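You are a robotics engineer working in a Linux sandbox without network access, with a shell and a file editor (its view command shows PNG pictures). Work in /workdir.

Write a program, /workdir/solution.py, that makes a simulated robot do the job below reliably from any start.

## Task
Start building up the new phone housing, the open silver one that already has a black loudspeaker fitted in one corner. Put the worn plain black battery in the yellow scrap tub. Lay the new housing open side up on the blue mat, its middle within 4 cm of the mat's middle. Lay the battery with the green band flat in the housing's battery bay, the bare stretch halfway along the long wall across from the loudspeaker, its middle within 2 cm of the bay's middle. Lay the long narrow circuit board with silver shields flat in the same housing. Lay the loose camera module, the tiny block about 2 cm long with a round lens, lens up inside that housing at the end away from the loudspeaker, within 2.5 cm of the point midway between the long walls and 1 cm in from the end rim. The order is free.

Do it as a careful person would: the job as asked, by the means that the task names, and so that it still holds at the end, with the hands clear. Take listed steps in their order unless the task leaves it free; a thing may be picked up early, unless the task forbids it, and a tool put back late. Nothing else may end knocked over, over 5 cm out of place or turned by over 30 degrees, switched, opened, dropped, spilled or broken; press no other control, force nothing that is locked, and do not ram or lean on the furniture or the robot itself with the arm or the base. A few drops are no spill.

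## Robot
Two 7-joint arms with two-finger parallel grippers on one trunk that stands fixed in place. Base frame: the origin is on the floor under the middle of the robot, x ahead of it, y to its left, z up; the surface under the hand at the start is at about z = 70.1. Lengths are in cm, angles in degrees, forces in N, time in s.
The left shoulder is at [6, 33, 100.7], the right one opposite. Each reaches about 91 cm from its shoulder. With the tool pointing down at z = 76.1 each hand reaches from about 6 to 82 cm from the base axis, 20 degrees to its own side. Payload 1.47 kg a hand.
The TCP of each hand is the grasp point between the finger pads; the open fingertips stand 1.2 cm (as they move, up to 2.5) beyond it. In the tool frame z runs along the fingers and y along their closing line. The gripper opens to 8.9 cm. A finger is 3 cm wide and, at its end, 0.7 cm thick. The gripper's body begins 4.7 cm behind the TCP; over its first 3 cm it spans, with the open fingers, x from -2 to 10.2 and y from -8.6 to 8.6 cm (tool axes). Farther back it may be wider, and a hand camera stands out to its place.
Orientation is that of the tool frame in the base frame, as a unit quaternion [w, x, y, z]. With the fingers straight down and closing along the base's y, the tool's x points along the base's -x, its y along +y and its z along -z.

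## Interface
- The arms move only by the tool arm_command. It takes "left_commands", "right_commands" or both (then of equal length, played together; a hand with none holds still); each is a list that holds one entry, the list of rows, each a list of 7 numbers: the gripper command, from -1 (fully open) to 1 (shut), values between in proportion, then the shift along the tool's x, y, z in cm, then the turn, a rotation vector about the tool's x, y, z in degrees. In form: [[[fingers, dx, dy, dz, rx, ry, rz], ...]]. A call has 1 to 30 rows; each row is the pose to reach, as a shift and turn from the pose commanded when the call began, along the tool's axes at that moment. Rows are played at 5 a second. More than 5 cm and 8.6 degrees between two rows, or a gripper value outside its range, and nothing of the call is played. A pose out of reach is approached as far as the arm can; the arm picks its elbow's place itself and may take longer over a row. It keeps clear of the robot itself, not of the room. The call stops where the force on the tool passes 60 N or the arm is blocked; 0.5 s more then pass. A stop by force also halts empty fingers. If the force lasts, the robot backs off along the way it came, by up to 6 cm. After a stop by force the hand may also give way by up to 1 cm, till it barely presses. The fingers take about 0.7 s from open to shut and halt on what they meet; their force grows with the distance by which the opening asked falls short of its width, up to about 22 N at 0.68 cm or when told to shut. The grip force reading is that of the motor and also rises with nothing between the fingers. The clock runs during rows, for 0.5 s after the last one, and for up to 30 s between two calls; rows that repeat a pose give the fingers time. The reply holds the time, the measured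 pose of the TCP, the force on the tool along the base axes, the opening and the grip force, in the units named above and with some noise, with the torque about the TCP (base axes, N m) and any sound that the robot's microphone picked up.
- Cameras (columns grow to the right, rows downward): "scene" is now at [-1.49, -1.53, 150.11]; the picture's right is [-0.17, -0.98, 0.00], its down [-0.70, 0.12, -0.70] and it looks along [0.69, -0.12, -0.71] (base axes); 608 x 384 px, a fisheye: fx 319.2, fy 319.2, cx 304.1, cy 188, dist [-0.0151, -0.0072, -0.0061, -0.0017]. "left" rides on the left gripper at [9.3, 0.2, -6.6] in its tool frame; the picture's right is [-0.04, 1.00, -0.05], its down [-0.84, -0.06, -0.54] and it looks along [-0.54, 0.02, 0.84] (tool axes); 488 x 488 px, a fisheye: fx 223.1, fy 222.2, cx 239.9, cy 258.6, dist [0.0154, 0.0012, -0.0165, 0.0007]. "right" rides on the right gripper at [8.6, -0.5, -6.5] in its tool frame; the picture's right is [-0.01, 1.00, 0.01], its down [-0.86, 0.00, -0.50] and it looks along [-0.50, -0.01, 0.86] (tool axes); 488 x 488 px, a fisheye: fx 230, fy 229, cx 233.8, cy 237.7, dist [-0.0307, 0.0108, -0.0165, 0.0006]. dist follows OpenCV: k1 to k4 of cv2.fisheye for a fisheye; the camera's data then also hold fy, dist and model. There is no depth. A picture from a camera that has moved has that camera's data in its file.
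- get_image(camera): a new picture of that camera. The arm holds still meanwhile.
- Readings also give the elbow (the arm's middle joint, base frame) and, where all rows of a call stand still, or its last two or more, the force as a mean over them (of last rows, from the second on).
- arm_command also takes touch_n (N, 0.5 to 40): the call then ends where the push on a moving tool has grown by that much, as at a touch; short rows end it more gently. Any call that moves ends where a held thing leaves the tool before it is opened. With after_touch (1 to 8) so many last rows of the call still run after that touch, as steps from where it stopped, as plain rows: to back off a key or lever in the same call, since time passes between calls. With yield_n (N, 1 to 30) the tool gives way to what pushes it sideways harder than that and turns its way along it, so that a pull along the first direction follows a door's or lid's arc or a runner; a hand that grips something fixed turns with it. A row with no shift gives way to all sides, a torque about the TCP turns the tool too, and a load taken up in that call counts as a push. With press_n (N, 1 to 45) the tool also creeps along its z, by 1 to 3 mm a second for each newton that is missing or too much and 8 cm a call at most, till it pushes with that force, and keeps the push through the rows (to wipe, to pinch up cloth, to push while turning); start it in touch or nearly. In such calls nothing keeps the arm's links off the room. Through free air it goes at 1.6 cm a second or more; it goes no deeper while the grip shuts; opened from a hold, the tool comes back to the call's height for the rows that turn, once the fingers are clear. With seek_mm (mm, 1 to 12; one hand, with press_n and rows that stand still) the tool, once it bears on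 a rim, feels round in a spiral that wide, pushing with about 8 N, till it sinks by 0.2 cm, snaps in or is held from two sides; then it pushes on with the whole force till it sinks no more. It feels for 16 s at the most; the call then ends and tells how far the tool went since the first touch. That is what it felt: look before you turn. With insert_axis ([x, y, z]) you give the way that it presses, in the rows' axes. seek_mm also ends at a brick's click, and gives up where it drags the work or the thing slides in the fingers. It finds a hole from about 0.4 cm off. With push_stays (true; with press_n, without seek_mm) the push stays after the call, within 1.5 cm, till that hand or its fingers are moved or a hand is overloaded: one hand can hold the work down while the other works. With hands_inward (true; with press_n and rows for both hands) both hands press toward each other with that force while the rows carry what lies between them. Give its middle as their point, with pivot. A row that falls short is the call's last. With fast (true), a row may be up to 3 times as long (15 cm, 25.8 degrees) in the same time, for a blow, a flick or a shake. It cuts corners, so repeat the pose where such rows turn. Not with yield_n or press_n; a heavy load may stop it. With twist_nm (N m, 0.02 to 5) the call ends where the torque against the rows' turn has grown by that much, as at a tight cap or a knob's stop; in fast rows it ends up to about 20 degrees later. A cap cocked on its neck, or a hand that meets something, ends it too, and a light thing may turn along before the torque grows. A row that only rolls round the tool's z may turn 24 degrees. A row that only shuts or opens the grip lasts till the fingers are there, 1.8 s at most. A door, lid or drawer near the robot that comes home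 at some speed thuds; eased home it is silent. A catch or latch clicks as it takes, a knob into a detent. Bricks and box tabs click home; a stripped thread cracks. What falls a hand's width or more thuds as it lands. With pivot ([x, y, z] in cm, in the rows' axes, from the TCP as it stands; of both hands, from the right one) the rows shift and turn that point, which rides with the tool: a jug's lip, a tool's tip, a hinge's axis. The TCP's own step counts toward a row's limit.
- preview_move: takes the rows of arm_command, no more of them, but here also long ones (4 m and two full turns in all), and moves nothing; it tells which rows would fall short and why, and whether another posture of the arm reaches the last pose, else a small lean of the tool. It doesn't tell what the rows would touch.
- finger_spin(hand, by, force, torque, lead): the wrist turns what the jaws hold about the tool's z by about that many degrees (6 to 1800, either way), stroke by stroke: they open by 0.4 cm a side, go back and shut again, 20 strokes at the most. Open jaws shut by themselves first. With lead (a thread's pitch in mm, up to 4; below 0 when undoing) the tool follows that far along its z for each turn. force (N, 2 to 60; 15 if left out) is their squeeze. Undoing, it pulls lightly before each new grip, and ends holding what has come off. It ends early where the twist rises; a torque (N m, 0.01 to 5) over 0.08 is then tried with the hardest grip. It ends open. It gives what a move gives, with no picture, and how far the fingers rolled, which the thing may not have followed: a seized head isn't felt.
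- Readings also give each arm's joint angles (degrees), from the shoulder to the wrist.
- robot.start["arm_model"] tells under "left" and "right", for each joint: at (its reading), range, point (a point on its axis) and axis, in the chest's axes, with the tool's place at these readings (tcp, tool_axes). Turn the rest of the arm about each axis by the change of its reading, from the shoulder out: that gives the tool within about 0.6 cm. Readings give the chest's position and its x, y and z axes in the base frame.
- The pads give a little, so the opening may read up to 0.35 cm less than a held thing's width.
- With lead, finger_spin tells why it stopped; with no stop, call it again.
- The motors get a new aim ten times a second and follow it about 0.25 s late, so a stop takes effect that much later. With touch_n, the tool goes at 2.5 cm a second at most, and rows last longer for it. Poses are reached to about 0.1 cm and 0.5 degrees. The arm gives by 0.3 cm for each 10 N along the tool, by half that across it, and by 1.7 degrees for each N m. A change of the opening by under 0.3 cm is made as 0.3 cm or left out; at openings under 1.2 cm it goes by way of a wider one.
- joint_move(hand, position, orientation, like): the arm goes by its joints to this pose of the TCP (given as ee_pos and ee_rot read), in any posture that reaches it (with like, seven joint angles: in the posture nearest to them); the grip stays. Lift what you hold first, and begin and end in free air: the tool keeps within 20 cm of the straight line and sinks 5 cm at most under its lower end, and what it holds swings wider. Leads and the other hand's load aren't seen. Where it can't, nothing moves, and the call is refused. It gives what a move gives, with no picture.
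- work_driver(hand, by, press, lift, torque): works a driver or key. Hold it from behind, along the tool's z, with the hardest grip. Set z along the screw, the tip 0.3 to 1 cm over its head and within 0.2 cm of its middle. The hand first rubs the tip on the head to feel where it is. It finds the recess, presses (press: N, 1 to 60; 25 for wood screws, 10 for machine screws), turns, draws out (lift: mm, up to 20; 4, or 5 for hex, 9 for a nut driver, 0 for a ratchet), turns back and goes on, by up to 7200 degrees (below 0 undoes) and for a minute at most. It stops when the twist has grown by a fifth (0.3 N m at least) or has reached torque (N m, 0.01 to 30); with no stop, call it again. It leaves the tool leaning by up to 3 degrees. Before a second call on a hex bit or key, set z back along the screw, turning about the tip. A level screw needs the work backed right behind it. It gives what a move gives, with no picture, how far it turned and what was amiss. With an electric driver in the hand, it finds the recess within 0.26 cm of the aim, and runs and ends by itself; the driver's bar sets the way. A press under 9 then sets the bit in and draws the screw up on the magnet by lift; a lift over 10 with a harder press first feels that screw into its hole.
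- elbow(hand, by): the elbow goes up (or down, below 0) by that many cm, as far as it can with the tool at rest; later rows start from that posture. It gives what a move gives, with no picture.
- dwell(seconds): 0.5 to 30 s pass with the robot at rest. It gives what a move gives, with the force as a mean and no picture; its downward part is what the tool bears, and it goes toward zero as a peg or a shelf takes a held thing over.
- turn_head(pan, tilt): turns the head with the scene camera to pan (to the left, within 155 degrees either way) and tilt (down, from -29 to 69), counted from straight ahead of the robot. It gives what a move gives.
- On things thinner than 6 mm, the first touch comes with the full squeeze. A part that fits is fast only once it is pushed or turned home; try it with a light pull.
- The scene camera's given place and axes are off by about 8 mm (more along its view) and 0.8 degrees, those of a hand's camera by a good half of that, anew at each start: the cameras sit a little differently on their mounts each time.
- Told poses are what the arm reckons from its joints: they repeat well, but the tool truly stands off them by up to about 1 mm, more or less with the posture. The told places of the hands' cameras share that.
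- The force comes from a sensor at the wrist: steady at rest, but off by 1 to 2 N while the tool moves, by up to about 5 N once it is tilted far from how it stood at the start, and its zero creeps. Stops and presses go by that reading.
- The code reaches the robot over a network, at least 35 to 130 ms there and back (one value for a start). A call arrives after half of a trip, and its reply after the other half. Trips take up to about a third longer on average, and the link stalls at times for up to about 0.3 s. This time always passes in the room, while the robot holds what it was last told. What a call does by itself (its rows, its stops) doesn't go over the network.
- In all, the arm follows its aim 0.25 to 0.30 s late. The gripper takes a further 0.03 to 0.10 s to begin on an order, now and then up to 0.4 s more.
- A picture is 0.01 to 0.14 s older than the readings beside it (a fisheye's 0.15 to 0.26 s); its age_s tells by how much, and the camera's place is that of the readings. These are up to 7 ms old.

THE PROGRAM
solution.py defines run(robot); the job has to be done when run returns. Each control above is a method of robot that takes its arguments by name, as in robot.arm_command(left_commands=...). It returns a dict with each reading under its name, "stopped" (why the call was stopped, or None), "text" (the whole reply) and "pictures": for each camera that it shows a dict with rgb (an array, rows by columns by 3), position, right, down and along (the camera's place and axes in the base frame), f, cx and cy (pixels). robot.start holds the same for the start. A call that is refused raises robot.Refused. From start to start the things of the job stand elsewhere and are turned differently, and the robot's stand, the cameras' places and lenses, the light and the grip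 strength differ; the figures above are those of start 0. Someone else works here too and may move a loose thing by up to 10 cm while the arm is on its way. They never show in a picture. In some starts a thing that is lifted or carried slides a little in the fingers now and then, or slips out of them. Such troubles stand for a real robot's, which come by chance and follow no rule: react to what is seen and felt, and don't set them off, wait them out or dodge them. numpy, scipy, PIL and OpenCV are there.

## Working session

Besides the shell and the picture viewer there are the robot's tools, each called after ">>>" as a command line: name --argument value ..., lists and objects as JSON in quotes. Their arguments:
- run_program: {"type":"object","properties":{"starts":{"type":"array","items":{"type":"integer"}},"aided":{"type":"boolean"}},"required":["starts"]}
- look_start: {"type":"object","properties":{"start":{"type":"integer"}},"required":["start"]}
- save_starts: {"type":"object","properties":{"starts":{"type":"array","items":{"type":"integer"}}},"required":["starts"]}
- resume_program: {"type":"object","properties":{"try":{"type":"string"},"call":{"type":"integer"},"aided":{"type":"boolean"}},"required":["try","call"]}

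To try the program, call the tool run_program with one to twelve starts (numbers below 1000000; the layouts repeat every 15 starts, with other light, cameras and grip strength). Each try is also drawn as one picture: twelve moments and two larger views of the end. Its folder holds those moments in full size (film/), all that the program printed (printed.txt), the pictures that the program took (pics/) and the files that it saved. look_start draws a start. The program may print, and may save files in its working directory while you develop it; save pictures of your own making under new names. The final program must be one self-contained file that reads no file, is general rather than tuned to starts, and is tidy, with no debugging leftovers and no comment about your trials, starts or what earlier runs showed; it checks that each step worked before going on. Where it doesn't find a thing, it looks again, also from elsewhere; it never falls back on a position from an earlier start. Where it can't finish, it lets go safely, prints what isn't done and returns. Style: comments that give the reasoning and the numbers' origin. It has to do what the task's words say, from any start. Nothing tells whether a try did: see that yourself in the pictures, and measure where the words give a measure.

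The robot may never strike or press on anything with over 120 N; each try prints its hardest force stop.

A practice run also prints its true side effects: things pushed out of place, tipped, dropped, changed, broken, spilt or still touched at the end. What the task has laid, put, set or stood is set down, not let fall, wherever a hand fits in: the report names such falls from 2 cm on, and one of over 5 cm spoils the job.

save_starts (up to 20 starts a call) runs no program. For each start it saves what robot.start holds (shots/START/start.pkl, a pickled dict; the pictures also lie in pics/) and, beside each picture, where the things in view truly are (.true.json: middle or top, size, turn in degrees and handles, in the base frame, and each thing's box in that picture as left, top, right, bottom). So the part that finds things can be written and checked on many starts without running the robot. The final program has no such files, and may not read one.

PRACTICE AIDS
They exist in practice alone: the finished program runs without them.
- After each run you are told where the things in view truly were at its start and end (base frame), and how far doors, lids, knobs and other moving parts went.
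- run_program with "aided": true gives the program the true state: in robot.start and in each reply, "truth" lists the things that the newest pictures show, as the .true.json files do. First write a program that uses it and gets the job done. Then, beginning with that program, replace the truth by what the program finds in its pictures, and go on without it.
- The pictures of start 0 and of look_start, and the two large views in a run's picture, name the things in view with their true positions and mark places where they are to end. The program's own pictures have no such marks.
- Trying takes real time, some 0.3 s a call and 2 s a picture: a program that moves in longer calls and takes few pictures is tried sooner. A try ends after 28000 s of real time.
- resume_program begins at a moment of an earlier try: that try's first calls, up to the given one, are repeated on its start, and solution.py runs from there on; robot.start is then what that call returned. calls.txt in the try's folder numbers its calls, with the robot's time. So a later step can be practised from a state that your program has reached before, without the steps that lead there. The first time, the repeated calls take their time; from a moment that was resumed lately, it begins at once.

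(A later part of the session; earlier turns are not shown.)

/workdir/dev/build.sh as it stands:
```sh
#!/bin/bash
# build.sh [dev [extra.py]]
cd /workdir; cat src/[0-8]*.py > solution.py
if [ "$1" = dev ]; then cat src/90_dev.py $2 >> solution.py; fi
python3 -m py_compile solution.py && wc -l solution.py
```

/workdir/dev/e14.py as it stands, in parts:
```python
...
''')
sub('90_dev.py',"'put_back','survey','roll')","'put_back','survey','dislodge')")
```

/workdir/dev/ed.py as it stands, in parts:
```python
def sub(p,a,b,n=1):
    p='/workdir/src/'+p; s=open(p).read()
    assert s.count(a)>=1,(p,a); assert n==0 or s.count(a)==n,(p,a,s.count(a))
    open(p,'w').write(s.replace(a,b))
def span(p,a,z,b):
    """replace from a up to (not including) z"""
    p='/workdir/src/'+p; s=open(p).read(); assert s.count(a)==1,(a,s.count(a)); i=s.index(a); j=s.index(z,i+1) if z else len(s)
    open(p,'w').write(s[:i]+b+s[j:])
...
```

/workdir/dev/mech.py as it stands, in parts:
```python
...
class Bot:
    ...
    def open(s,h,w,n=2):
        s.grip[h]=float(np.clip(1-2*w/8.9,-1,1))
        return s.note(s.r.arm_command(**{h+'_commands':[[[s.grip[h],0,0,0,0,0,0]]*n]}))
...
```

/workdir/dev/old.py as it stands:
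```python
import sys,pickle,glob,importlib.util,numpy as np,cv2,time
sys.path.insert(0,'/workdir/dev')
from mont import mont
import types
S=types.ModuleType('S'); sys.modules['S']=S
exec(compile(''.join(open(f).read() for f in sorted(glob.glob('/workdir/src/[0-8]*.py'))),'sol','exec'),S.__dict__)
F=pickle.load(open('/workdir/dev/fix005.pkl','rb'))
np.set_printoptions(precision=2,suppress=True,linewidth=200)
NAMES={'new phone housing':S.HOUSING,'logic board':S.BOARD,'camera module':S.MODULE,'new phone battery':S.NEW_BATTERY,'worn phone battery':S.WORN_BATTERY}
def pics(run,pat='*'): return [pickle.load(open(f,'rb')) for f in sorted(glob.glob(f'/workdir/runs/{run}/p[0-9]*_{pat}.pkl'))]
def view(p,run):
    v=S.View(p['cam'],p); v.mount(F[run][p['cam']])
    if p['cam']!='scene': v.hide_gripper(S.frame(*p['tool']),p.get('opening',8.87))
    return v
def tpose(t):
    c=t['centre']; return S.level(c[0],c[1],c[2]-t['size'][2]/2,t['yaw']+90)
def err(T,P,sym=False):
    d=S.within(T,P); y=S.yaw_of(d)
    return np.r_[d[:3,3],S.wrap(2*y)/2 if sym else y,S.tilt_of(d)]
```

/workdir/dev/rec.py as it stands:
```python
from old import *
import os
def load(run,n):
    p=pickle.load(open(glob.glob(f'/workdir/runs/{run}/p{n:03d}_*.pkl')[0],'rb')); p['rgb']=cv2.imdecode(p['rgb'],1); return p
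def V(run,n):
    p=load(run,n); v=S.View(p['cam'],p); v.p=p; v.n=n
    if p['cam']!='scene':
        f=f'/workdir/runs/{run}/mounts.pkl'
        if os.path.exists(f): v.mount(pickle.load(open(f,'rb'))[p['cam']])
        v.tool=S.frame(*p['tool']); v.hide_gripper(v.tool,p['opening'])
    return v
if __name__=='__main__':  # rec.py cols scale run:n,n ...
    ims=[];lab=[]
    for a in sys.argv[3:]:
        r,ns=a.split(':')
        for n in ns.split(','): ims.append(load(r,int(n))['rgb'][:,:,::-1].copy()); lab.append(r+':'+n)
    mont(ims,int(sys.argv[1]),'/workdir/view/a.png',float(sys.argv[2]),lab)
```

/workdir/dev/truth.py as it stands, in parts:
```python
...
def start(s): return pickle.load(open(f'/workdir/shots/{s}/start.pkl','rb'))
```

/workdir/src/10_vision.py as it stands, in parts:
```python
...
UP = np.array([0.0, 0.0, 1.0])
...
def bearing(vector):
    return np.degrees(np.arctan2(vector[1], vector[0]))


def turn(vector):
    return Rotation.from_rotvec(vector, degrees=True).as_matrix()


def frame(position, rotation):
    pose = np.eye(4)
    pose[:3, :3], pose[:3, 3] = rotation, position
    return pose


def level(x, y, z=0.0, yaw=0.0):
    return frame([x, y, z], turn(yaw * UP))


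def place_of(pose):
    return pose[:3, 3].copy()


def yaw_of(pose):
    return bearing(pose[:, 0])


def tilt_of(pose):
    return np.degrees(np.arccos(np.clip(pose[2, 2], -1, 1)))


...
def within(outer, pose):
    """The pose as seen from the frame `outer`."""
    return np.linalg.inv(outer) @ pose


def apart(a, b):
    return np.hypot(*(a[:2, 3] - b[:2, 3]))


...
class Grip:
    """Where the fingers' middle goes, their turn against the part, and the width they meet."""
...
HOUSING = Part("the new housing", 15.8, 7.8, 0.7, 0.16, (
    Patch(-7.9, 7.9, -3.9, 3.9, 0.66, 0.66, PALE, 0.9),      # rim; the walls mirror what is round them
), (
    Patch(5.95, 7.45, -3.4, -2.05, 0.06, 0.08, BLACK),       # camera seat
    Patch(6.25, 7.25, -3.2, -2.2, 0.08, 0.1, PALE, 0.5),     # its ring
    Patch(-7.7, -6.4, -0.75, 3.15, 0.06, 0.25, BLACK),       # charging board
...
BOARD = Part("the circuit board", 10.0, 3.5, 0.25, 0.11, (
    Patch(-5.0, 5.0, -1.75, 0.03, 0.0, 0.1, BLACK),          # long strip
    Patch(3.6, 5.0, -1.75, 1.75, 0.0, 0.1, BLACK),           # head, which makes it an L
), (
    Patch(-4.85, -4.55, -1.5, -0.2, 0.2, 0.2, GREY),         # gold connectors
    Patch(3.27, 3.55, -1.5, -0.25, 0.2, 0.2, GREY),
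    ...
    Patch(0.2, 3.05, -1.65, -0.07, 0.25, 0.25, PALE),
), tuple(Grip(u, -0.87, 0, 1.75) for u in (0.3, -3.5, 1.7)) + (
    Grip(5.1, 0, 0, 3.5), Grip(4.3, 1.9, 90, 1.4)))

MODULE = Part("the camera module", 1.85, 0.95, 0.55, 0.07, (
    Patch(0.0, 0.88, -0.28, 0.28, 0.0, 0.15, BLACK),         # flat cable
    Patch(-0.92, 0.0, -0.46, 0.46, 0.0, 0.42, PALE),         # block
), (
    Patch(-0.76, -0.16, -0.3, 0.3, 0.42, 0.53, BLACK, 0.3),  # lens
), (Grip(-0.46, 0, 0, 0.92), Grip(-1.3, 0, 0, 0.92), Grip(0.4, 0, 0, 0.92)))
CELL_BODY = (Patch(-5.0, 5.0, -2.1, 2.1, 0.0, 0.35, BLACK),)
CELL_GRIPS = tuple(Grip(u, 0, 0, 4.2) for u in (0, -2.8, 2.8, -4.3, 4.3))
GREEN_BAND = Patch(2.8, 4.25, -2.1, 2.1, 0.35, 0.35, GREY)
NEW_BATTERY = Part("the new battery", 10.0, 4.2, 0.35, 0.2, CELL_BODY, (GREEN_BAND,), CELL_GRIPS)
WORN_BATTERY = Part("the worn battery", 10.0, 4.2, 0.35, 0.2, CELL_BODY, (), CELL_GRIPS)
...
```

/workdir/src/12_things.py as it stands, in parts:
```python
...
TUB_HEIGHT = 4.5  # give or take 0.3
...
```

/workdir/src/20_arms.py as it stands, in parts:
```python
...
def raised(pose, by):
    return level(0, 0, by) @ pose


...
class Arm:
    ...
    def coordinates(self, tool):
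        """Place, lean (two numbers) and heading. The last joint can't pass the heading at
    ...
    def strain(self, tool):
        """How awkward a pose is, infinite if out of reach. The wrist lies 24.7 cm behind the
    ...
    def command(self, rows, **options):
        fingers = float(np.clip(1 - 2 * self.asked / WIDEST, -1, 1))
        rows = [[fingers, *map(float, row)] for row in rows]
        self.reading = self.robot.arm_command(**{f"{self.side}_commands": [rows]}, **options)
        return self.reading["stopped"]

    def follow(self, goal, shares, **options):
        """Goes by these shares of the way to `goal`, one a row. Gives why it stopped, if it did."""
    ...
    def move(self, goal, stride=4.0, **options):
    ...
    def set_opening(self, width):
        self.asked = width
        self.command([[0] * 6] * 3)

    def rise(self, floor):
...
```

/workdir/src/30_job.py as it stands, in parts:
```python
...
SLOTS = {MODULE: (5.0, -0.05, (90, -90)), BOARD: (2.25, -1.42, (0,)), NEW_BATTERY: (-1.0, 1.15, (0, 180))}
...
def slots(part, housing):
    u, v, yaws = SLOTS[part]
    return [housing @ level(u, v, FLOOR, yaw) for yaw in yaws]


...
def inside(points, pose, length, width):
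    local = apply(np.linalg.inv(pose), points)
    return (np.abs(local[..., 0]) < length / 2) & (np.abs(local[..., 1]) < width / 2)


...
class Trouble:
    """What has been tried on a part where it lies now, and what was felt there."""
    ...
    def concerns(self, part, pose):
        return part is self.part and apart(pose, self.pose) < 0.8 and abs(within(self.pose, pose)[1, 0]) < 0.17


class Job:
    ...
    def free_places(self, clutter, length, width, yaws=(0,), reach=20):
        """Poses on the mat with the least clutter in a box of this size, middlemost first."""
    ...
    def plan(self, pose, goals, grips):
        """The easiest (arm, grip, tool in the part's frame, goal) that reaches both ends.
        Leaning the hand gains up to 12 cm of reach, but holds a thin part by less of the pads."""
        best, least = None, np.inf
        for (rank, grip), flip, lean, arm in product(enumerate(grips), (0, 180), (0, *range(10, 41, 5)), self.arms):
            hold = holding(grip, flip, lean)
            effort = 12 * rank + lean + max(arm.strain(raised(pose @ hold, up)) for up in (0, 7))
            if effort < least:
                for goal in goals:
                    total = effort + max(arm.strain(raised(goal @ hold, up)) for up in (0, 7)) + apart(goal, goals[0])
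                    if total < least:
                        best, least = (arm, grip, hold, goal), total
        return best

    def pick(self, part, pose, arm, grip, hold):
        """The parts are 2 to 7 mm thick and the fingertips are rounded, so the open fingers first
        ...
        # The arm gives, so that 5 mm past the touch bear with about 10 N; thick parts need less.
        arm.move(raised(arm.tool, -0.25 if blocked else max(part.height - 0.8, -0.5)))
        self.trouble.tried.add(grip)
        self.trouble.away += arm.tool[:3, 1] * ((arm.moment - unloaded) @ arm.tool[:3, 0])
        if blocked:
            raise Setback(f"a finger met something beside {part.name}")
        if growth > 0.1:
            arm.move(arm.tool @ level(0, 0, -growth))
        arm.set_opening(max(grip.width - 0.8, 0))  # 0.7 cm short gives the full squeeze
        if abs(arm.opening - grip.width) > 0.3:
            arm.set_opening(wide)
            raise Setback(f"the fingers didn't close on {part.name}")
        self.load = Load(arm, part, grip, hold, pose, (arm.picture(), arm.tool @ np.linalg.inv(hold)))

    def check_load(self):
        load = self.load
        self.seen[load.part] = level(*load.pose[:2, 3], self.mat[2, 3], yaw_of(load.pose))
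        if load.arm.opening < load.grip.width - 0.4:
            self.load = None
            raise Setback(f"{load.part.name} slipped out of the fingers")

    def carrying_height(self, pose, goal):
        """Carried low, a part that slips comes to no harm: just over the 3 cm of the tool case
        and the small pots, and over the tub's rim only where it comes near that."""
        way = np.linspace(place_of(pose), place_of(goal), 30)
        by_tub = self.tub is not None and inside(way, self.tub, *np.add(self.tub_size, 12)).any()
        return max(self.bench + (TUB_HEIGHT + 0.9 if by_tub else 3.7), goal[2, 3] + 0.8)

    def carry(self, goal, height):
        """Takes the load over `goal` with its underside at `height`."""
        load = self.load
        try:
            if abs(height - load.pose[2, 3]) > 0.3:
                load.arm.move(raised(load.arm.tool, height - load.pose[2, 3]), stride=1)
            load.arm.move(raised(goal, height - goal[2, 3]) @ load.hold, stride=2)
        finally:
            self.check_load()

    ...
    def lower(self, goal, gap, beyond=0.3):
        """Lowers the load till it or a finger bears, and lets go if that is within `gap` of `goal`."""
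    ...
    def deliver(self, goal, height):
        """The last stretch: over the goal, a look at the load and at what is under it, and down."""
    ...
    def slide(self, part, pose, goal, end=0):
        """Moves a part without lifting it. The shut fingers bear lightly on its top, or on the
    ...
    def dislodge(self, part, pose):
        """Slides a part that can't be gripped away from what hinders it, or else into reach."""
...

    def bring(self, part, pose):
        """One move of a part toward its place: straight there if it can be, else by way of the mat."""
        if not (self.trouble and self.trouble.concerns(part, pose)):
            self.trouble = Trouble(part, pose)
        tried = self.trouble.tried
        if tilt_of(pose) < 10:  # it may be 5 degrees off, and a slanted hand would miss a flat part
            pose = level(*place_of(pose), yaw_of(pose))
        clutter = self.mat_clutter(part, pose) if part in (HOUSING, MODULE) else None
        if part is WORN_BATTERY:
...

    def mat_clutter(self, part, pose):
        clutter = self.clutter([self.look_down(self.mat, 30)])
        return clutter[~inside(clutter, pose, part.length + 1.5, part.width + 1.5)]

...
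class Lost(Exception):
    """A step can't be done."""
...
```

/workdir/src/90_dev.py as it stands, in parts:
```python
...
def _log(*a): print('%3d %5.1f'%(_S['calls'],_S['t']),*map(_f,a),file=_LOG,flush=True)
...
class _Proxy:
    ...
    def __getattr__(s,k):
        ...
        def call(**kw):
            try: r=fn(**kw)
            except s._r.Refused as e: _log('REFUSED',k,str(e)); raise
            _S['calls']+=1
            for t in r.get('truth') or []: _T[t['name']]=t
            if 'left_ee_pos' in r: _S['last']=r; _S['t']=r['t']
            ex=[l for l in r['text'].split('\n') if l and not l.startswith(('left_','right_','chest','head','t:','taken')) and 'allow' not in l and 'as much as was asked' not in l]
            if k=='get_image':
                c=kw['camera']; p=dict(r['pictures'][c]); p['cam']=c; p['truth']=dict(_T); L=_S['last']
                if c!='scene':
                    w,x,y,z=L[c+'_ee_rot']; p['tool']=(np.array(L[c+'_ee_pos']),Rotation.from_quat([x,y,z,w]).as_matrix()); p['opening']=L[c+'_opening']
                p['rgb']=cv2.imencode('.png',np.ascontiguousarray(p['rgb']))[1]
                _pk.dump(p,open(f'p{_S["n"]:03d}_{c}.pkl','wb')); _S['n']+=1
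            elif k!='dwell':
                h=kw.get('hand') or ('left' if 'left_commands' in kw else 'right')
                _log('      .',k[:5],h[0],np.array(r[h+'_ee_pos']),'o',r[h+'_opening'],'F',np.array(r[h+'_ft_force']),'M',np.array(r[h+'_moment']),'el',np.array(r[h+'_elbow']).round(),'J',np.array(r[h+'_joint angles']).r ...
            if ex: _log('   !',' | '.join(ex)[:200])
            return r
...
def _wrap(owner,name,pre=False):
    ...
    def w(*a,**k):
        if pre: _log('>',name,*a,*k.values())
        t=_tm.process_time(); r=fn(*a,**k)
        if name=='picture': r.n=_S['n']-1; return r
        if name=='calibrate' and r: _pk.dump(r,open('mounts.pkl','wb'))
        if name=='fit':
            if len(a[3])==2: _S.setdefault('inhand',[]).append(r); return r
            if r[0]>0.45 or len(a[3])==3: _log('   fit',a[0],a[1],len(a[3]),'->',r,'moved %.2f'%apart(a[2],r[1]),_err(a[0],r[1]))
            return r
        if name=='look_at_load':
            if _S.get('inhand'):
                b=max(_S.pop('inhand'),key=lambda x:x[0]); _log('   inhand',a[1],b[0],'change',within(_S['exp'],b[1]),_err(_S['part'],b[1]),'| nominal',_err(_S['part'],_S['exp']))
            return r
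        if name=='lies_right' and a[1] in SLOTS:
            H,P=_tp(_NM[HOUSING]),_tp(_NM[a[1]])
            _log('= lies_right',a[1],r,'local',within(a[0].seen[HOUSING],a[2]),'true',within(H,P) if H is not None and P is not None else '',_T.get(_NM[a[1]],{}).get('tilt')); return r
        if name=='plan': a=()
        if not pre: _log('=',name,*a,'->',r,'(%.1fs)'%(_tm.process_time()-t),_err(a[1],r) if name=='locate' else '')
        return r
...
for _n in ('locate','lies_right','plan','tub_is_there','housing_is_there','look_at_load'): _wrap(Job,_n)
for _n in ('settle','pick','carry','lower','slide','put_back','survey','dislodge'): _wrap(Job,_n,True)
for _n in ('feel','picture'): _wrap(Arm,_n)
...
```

```bash
cd /workdir/dev && cat > e17.py <<'EOF'
from ed import *
sub(V,''' for u in (0.3, -3.5, 1.7)) + (
    Grip(5.1, 0, 0, 3.5), Grip(4.3, 1.9, 90, 1.4)))''',''' for u in (0.3, -3, 1.7)))''')
sub(V,'(0, -2.8, 2.8, -4.3, 4.3)','(0, -2.8, 2.8)')
sub(A,'''        self.command([[0] * 6] * 3)
''','''        self.command([[0] * 6] * 2)

    def squeeze(self, width):
        """Shuts in small steps: at full speed a finger that rides up on an edge strikes hard."""
        for step in np.arange(width, self.opening - 0.3, 0.38)[::-1]:
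            self.set_opening(step)
''')
sub(J,'arm.set_opening(max(grip.width - 0.8, 0))','arm.squeeze(grip.width - 0.8)')
sub(J,'''        return max(self.bench + (TUB_HEIGHT + 0.9 if by_tub else 3.7), goal[2, 3] + 0.8)
''','''        droop = 0.05 * max(tilt_of(pose), tilt_of(goal))  # of the lower finger, 3 cm from the middle
        return max(self.bench + (TUB_HEIGHT + 0.9 if by_tub else 3.7), goal[2, 3] + 0.8) + droop
''')
sub(J,'''                load.arm.move(raised(load.arm.tool, height - load.pose[2, 3]), stride=1)
''','''                load.arm.move(raised(load.arm.tool, height - load.pose[2, 3]), stride=1)
                self.check_load()
''')
sub(J,'''        load = self.load
        self.seen[load.part] = level''','''        load = self.load
        if load is None:
            return
        self.seen[load.part] = level''')
sub(J,'''                    total = effort + max(arm.strain(raised(goal @ hold, up)) for up in (0, 7)) + apart(goal, goals[0])
''','''                    total = (effort + max(arm.strain(raised(goal @ hold, up)) for up in (0, 7))
                             + apart(goal, goals[0]) + 2 * tilt_of(goal))
''')
span(J,'    def bring(self','    def mat_clutter','''    def goals(self, part, pose):
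        """The poses in which a part may be let go, best first."""
        if part is WORN_BATTERY:  # a far tub that stands crosswise is only reached with the hand rolled
            return [self.tub @ frame(2.8 * UP, turn([roll, 0, 0])) @ level(0, 0, 0.04 * abs(roll) - 2.65, yaw)
                    for roll in (0, 6, -6, 12, -12, 20, -20) for yaw in (0, 180)]
        if part is HOUSING:  # along the mat, both hands reach it whichever way a part points
            return self.free_places(self.mat_clutter(part, pose), 17, 11, (90, 75, 105), reach=2)
        housing = self.seen[HOUSING]
        return slots(part, raised(housing, self.mat[2, 3] - housing[2, 3]))  # felt is surer than seen

    def lane_is_bare(self, part, pose, goal):
        clutter, way = self.mat_clutter(part, pose), place_of(goal) - place_of(pose)
        in_lane = inside(clutter, level(*(place_of(pose) + way / 2), bearing(way)), np.linalg.norm(way) + 2, 5)
        return np.sum(in_lane & ~inside(clutter, self.seen[HOUSING], 17.5, 9.5)) < 8

    def stage(self, part, pose, grips, goals):
        """Lays a part on the mat, where another grip or the other hand can take it on."""
        places = self.free_places(self.mat_clutter(part, pose), part.length + 2, part.width + 5, range(0, 360, 45))
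        places = [place for place in places[:80] if self.plan(place, goals, part.grips[:1])]
        if not places:
            raise Lost(f"the place for {part.name} is out of reach")
        plan = self.plan(pose, places, grips)
        if plan is None:
            return self.dislodge(part, pose)
        *taking, place = plan
        self.pick(part, pose, *taking)
        self.carry(place, self.carrying_height(place, pose))
        return self.lower(place, 1.0)

    def bring(self, part, pose):
        """One move of a part toward its place."""
        if not (self.trouble and self.trouble.concerns(part, pose)):
            self.trouble = Trouble(part, pose)
        tried = self.trouble.tried
        if tilt_of(pose) < 10:  # it may be 5 degrees off, and a slanted hand would miss a flat part
            pose = level(*place_of(pose), yaw_of(pose))
        goals = self.goals(part, pose)
        if part in SLOTS and 0 not in tried:  # in the housing there is seldom room for the fingers
            slot = min(goals, key=lambda goal: abs(yaw_of(within(goal, pose))))
            near = 2.5 if tried else 0 if part is MODULE else 1.2
            if apart(pose, slot) < near and abs(yaw_of(within(slot, pose))) < 10 * near:
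                return self.slide(part, pose, slot)
        grips = [grip for grip in part.grips if grip not in tried]
        if not grips:
            return self.dislodge(part, pose)
        plan = self.plan(pose, goals, grips)
        if plan is None:
            return self.stage(part, pose, grips, goals)
        *taking, goal = plan
        height = self.carrying_height(goal, pose)
        if part is MODULE and self.lane_is_bare(part, pose, goal):
            height = goal[2, 3] + 1.1  # from higher up it might tumble over if it slips
        self.pick(part, pose, *taking)
        return self.deliver(goal, height)

''')
sub('90_dev.py',"'survey','dislodge')","'survey','dislodge','stage')")
sub('90_dev.py',"and 'as much as was asked' not in l]","and 'as much as was asked' not in l and 'stops so far' not in l]")
sub('90_dev.py',"if name=='plan': a=()","if name=='plan': return r")
EOF
python3 e17.py; grep -n "def carry" -A22 ../src/30_job.py | sed -n 9,40p
```

```text
381:    def carry(self, goal, height):
382-        """Takes the load over `goal` with its underside at `height`."""
383-        load = self.load
384-        try:
385-            if abs(height - load.pose[2, 3]) > 0.3:
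386-                load.arm.move(raised(load.arm.tool, height - load.pose[2, 3]), stride=1)
387-                self.check_load()
388-            load.arm.move(raised(goal, height - goal[2, 3]) @ load.hold, stride=2)
389-        finally:
390-            self.check_load()
391-
392-    def look_at_load(self, view):
393-        """Allows for the load having slid along the pads or swung between them."""
394-        load = self.load
395-        if load.part is MODULE:  # the fingers hide it; it has the most play, and is checked once laid
396-            return
397-        along, across = turn(load.grip.yaw * UP).T[:2]
398-        pivot = np.array([load.grip.u, load.grip.v, load.part.height / 2])
399-        freedom = np.array([[*along, 0, 0, 0], [*np.cross(pivot, across), *across]])
400-        starts = [load.pose @ frame(pivot + slid * along, turn(swung * across)) @ level(*-pivot)
401-                  for slid, swung in product((0, -0.7, 0.7), (0, -8, 8))]
402-        # A dark part's edges hardly show over the housing, but its print and its chips do.
403-        look = {HOUSING: HOUSING.outline, WORN_BATTERY: WORN_BATTERY}.get(load.part, replace(load.part, photo=load.photo))
```

```bash
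cd /workdir/dev && cat > x5.py <<'EOF'
# deliberate drops during carries, to exercise the recovery
_carry=Job.carry; _left={}
_DROPS={HOUSING:[(0,14)],MODULE:[(0,5)],BOARD:[(11,18),(0.5,5)],NEW_BATTERY:[(11,18),(0.5,6)],WORN_BATTERY:[]}
def _c(self,goal,height):
    load=self.load; d=apart(load.pose,goal)
    if 'rng' not in _left: _left['rng']=np.random.default_rng(int(self.robot.start['pictures']['scene']['rgb'].sum())%100000+globals().get('_SEED',0))
    if d>8 and _DROPS[load.part]:
        r=min(_left['rng'].uniform(*_DROPS[load.part][0]),d-1)
        try:
            load.arm.move(raised(load.arm.tool,height-load.pose[2,3]),stride=1); self.check_load()
            n=int(max(d/2,np.abs(load.arm.coordinates(goal@load.hold)-load.arm.coordinates(load.arm.tool))[3:].sum()/7))+1
            load.arm.follow(raised(goal,height-goal[2,3])@load.hold,np.arange(1,n+1)/n*(1-r/d))
        finally: self.check_load()
        _DROPS[load.part].pop(0); _log('PRINT test drop',load.part,r)
        load.arm.set_opening(min(load.grip.width+0.6,8.9)); load.arm.set_opening(load.grip.width-0.8); self.check_load()
    return _carry(self,goal,height)
Job.carry=_c
EOF
cat > res.py <<'EOF'
# res.py run-glob : final verdict from the last recorded truth of aided runs
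from rec import *
for d in sorted(glob.glob('/workdir/runs/'+sys.argv[1])):
    T=pickle.load(open(sorted(glob.glob(d+'/p[0-9]*.pkl'))[-1],'rb'))['truth']; H=tpose(T['new phone housing']); s=os.path.basename(d)
    s+=' h %.1f t%d'%(np.hypot(*(H[:2,3]-T['blue silicone mat']['centre'][:2])),T['new phone housing']['tilt'])
    s+=' | w %.1f t%d'%(np.hypot(*(np.array(T['worn phone battery']['centre'][:2])-T['scrap tub']['top'][:2])),T['worn phone battery']['tilt'])
    for k in ('camera module','logic board','new phone battery'):
        L=S.within(H,tpose(T[k])); s+=' | %s %s y%.0f t%d'%(k[0],L[:3,3],S.yaw_of(L),T[k]['tilt'])
    print(s)
EOF
python3 res.py '015*'; cd ..; dev/build.sh dev dev/x5.py
```

```text
015_start0 h 0.2 t0 | w 0.1 t0 | c [ 4.94 -0.18  0.05] y90 t0 | l [ 2.27 -1.56  0.2 ] y1 t5 | n [-1.07  1.2   0.1 ] y-1 t0
015_start12 h 0.1 t0 | w 0.2 t0 | c [4.94 0.05 0.15] y90 t0 | l [ 2.31 -1.44  0.2 ] y-0 t5 | n [-1.16  1.26  0.1 ] y-0 t0
015_start13 h 0.3 t0 | w 0.2 t0 | c [4.98 0.05 0.1 ] y90 t0 | l [ 2.33 -1.4   0.2 ] y0 t5 | n [-1.32  1.07  0.1 ] y1 t0
015_start3 h 0.1 t0 | w 0.1 t0 | c [ 4.93 -0.06  0.1 ] y-91 t0 | l [ 2.21 -1.42  0.2 ] y-1 t5 | n [-1.11  1.23  0.1 ] y-1 t0
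015_start6 h 0.4 t0 | w 0.1 t0 | c [ 4.83 -0.04  0.1 ] y-90 t0 | l [ 2.13 -1.35  0.2 ] y-0 t5 | n [-1.06  1.39  0.1 ] y-0 t0
015_start7 h 2.1 t0 | w 48.6 t0 | c [ 6.5  -7.6  -0.25] y61 t90 | l [ 2.3 -1.5  0.2] y1 t5 | n [-0.9  1.1  0.1] y180 t0
1508 solution.py
```

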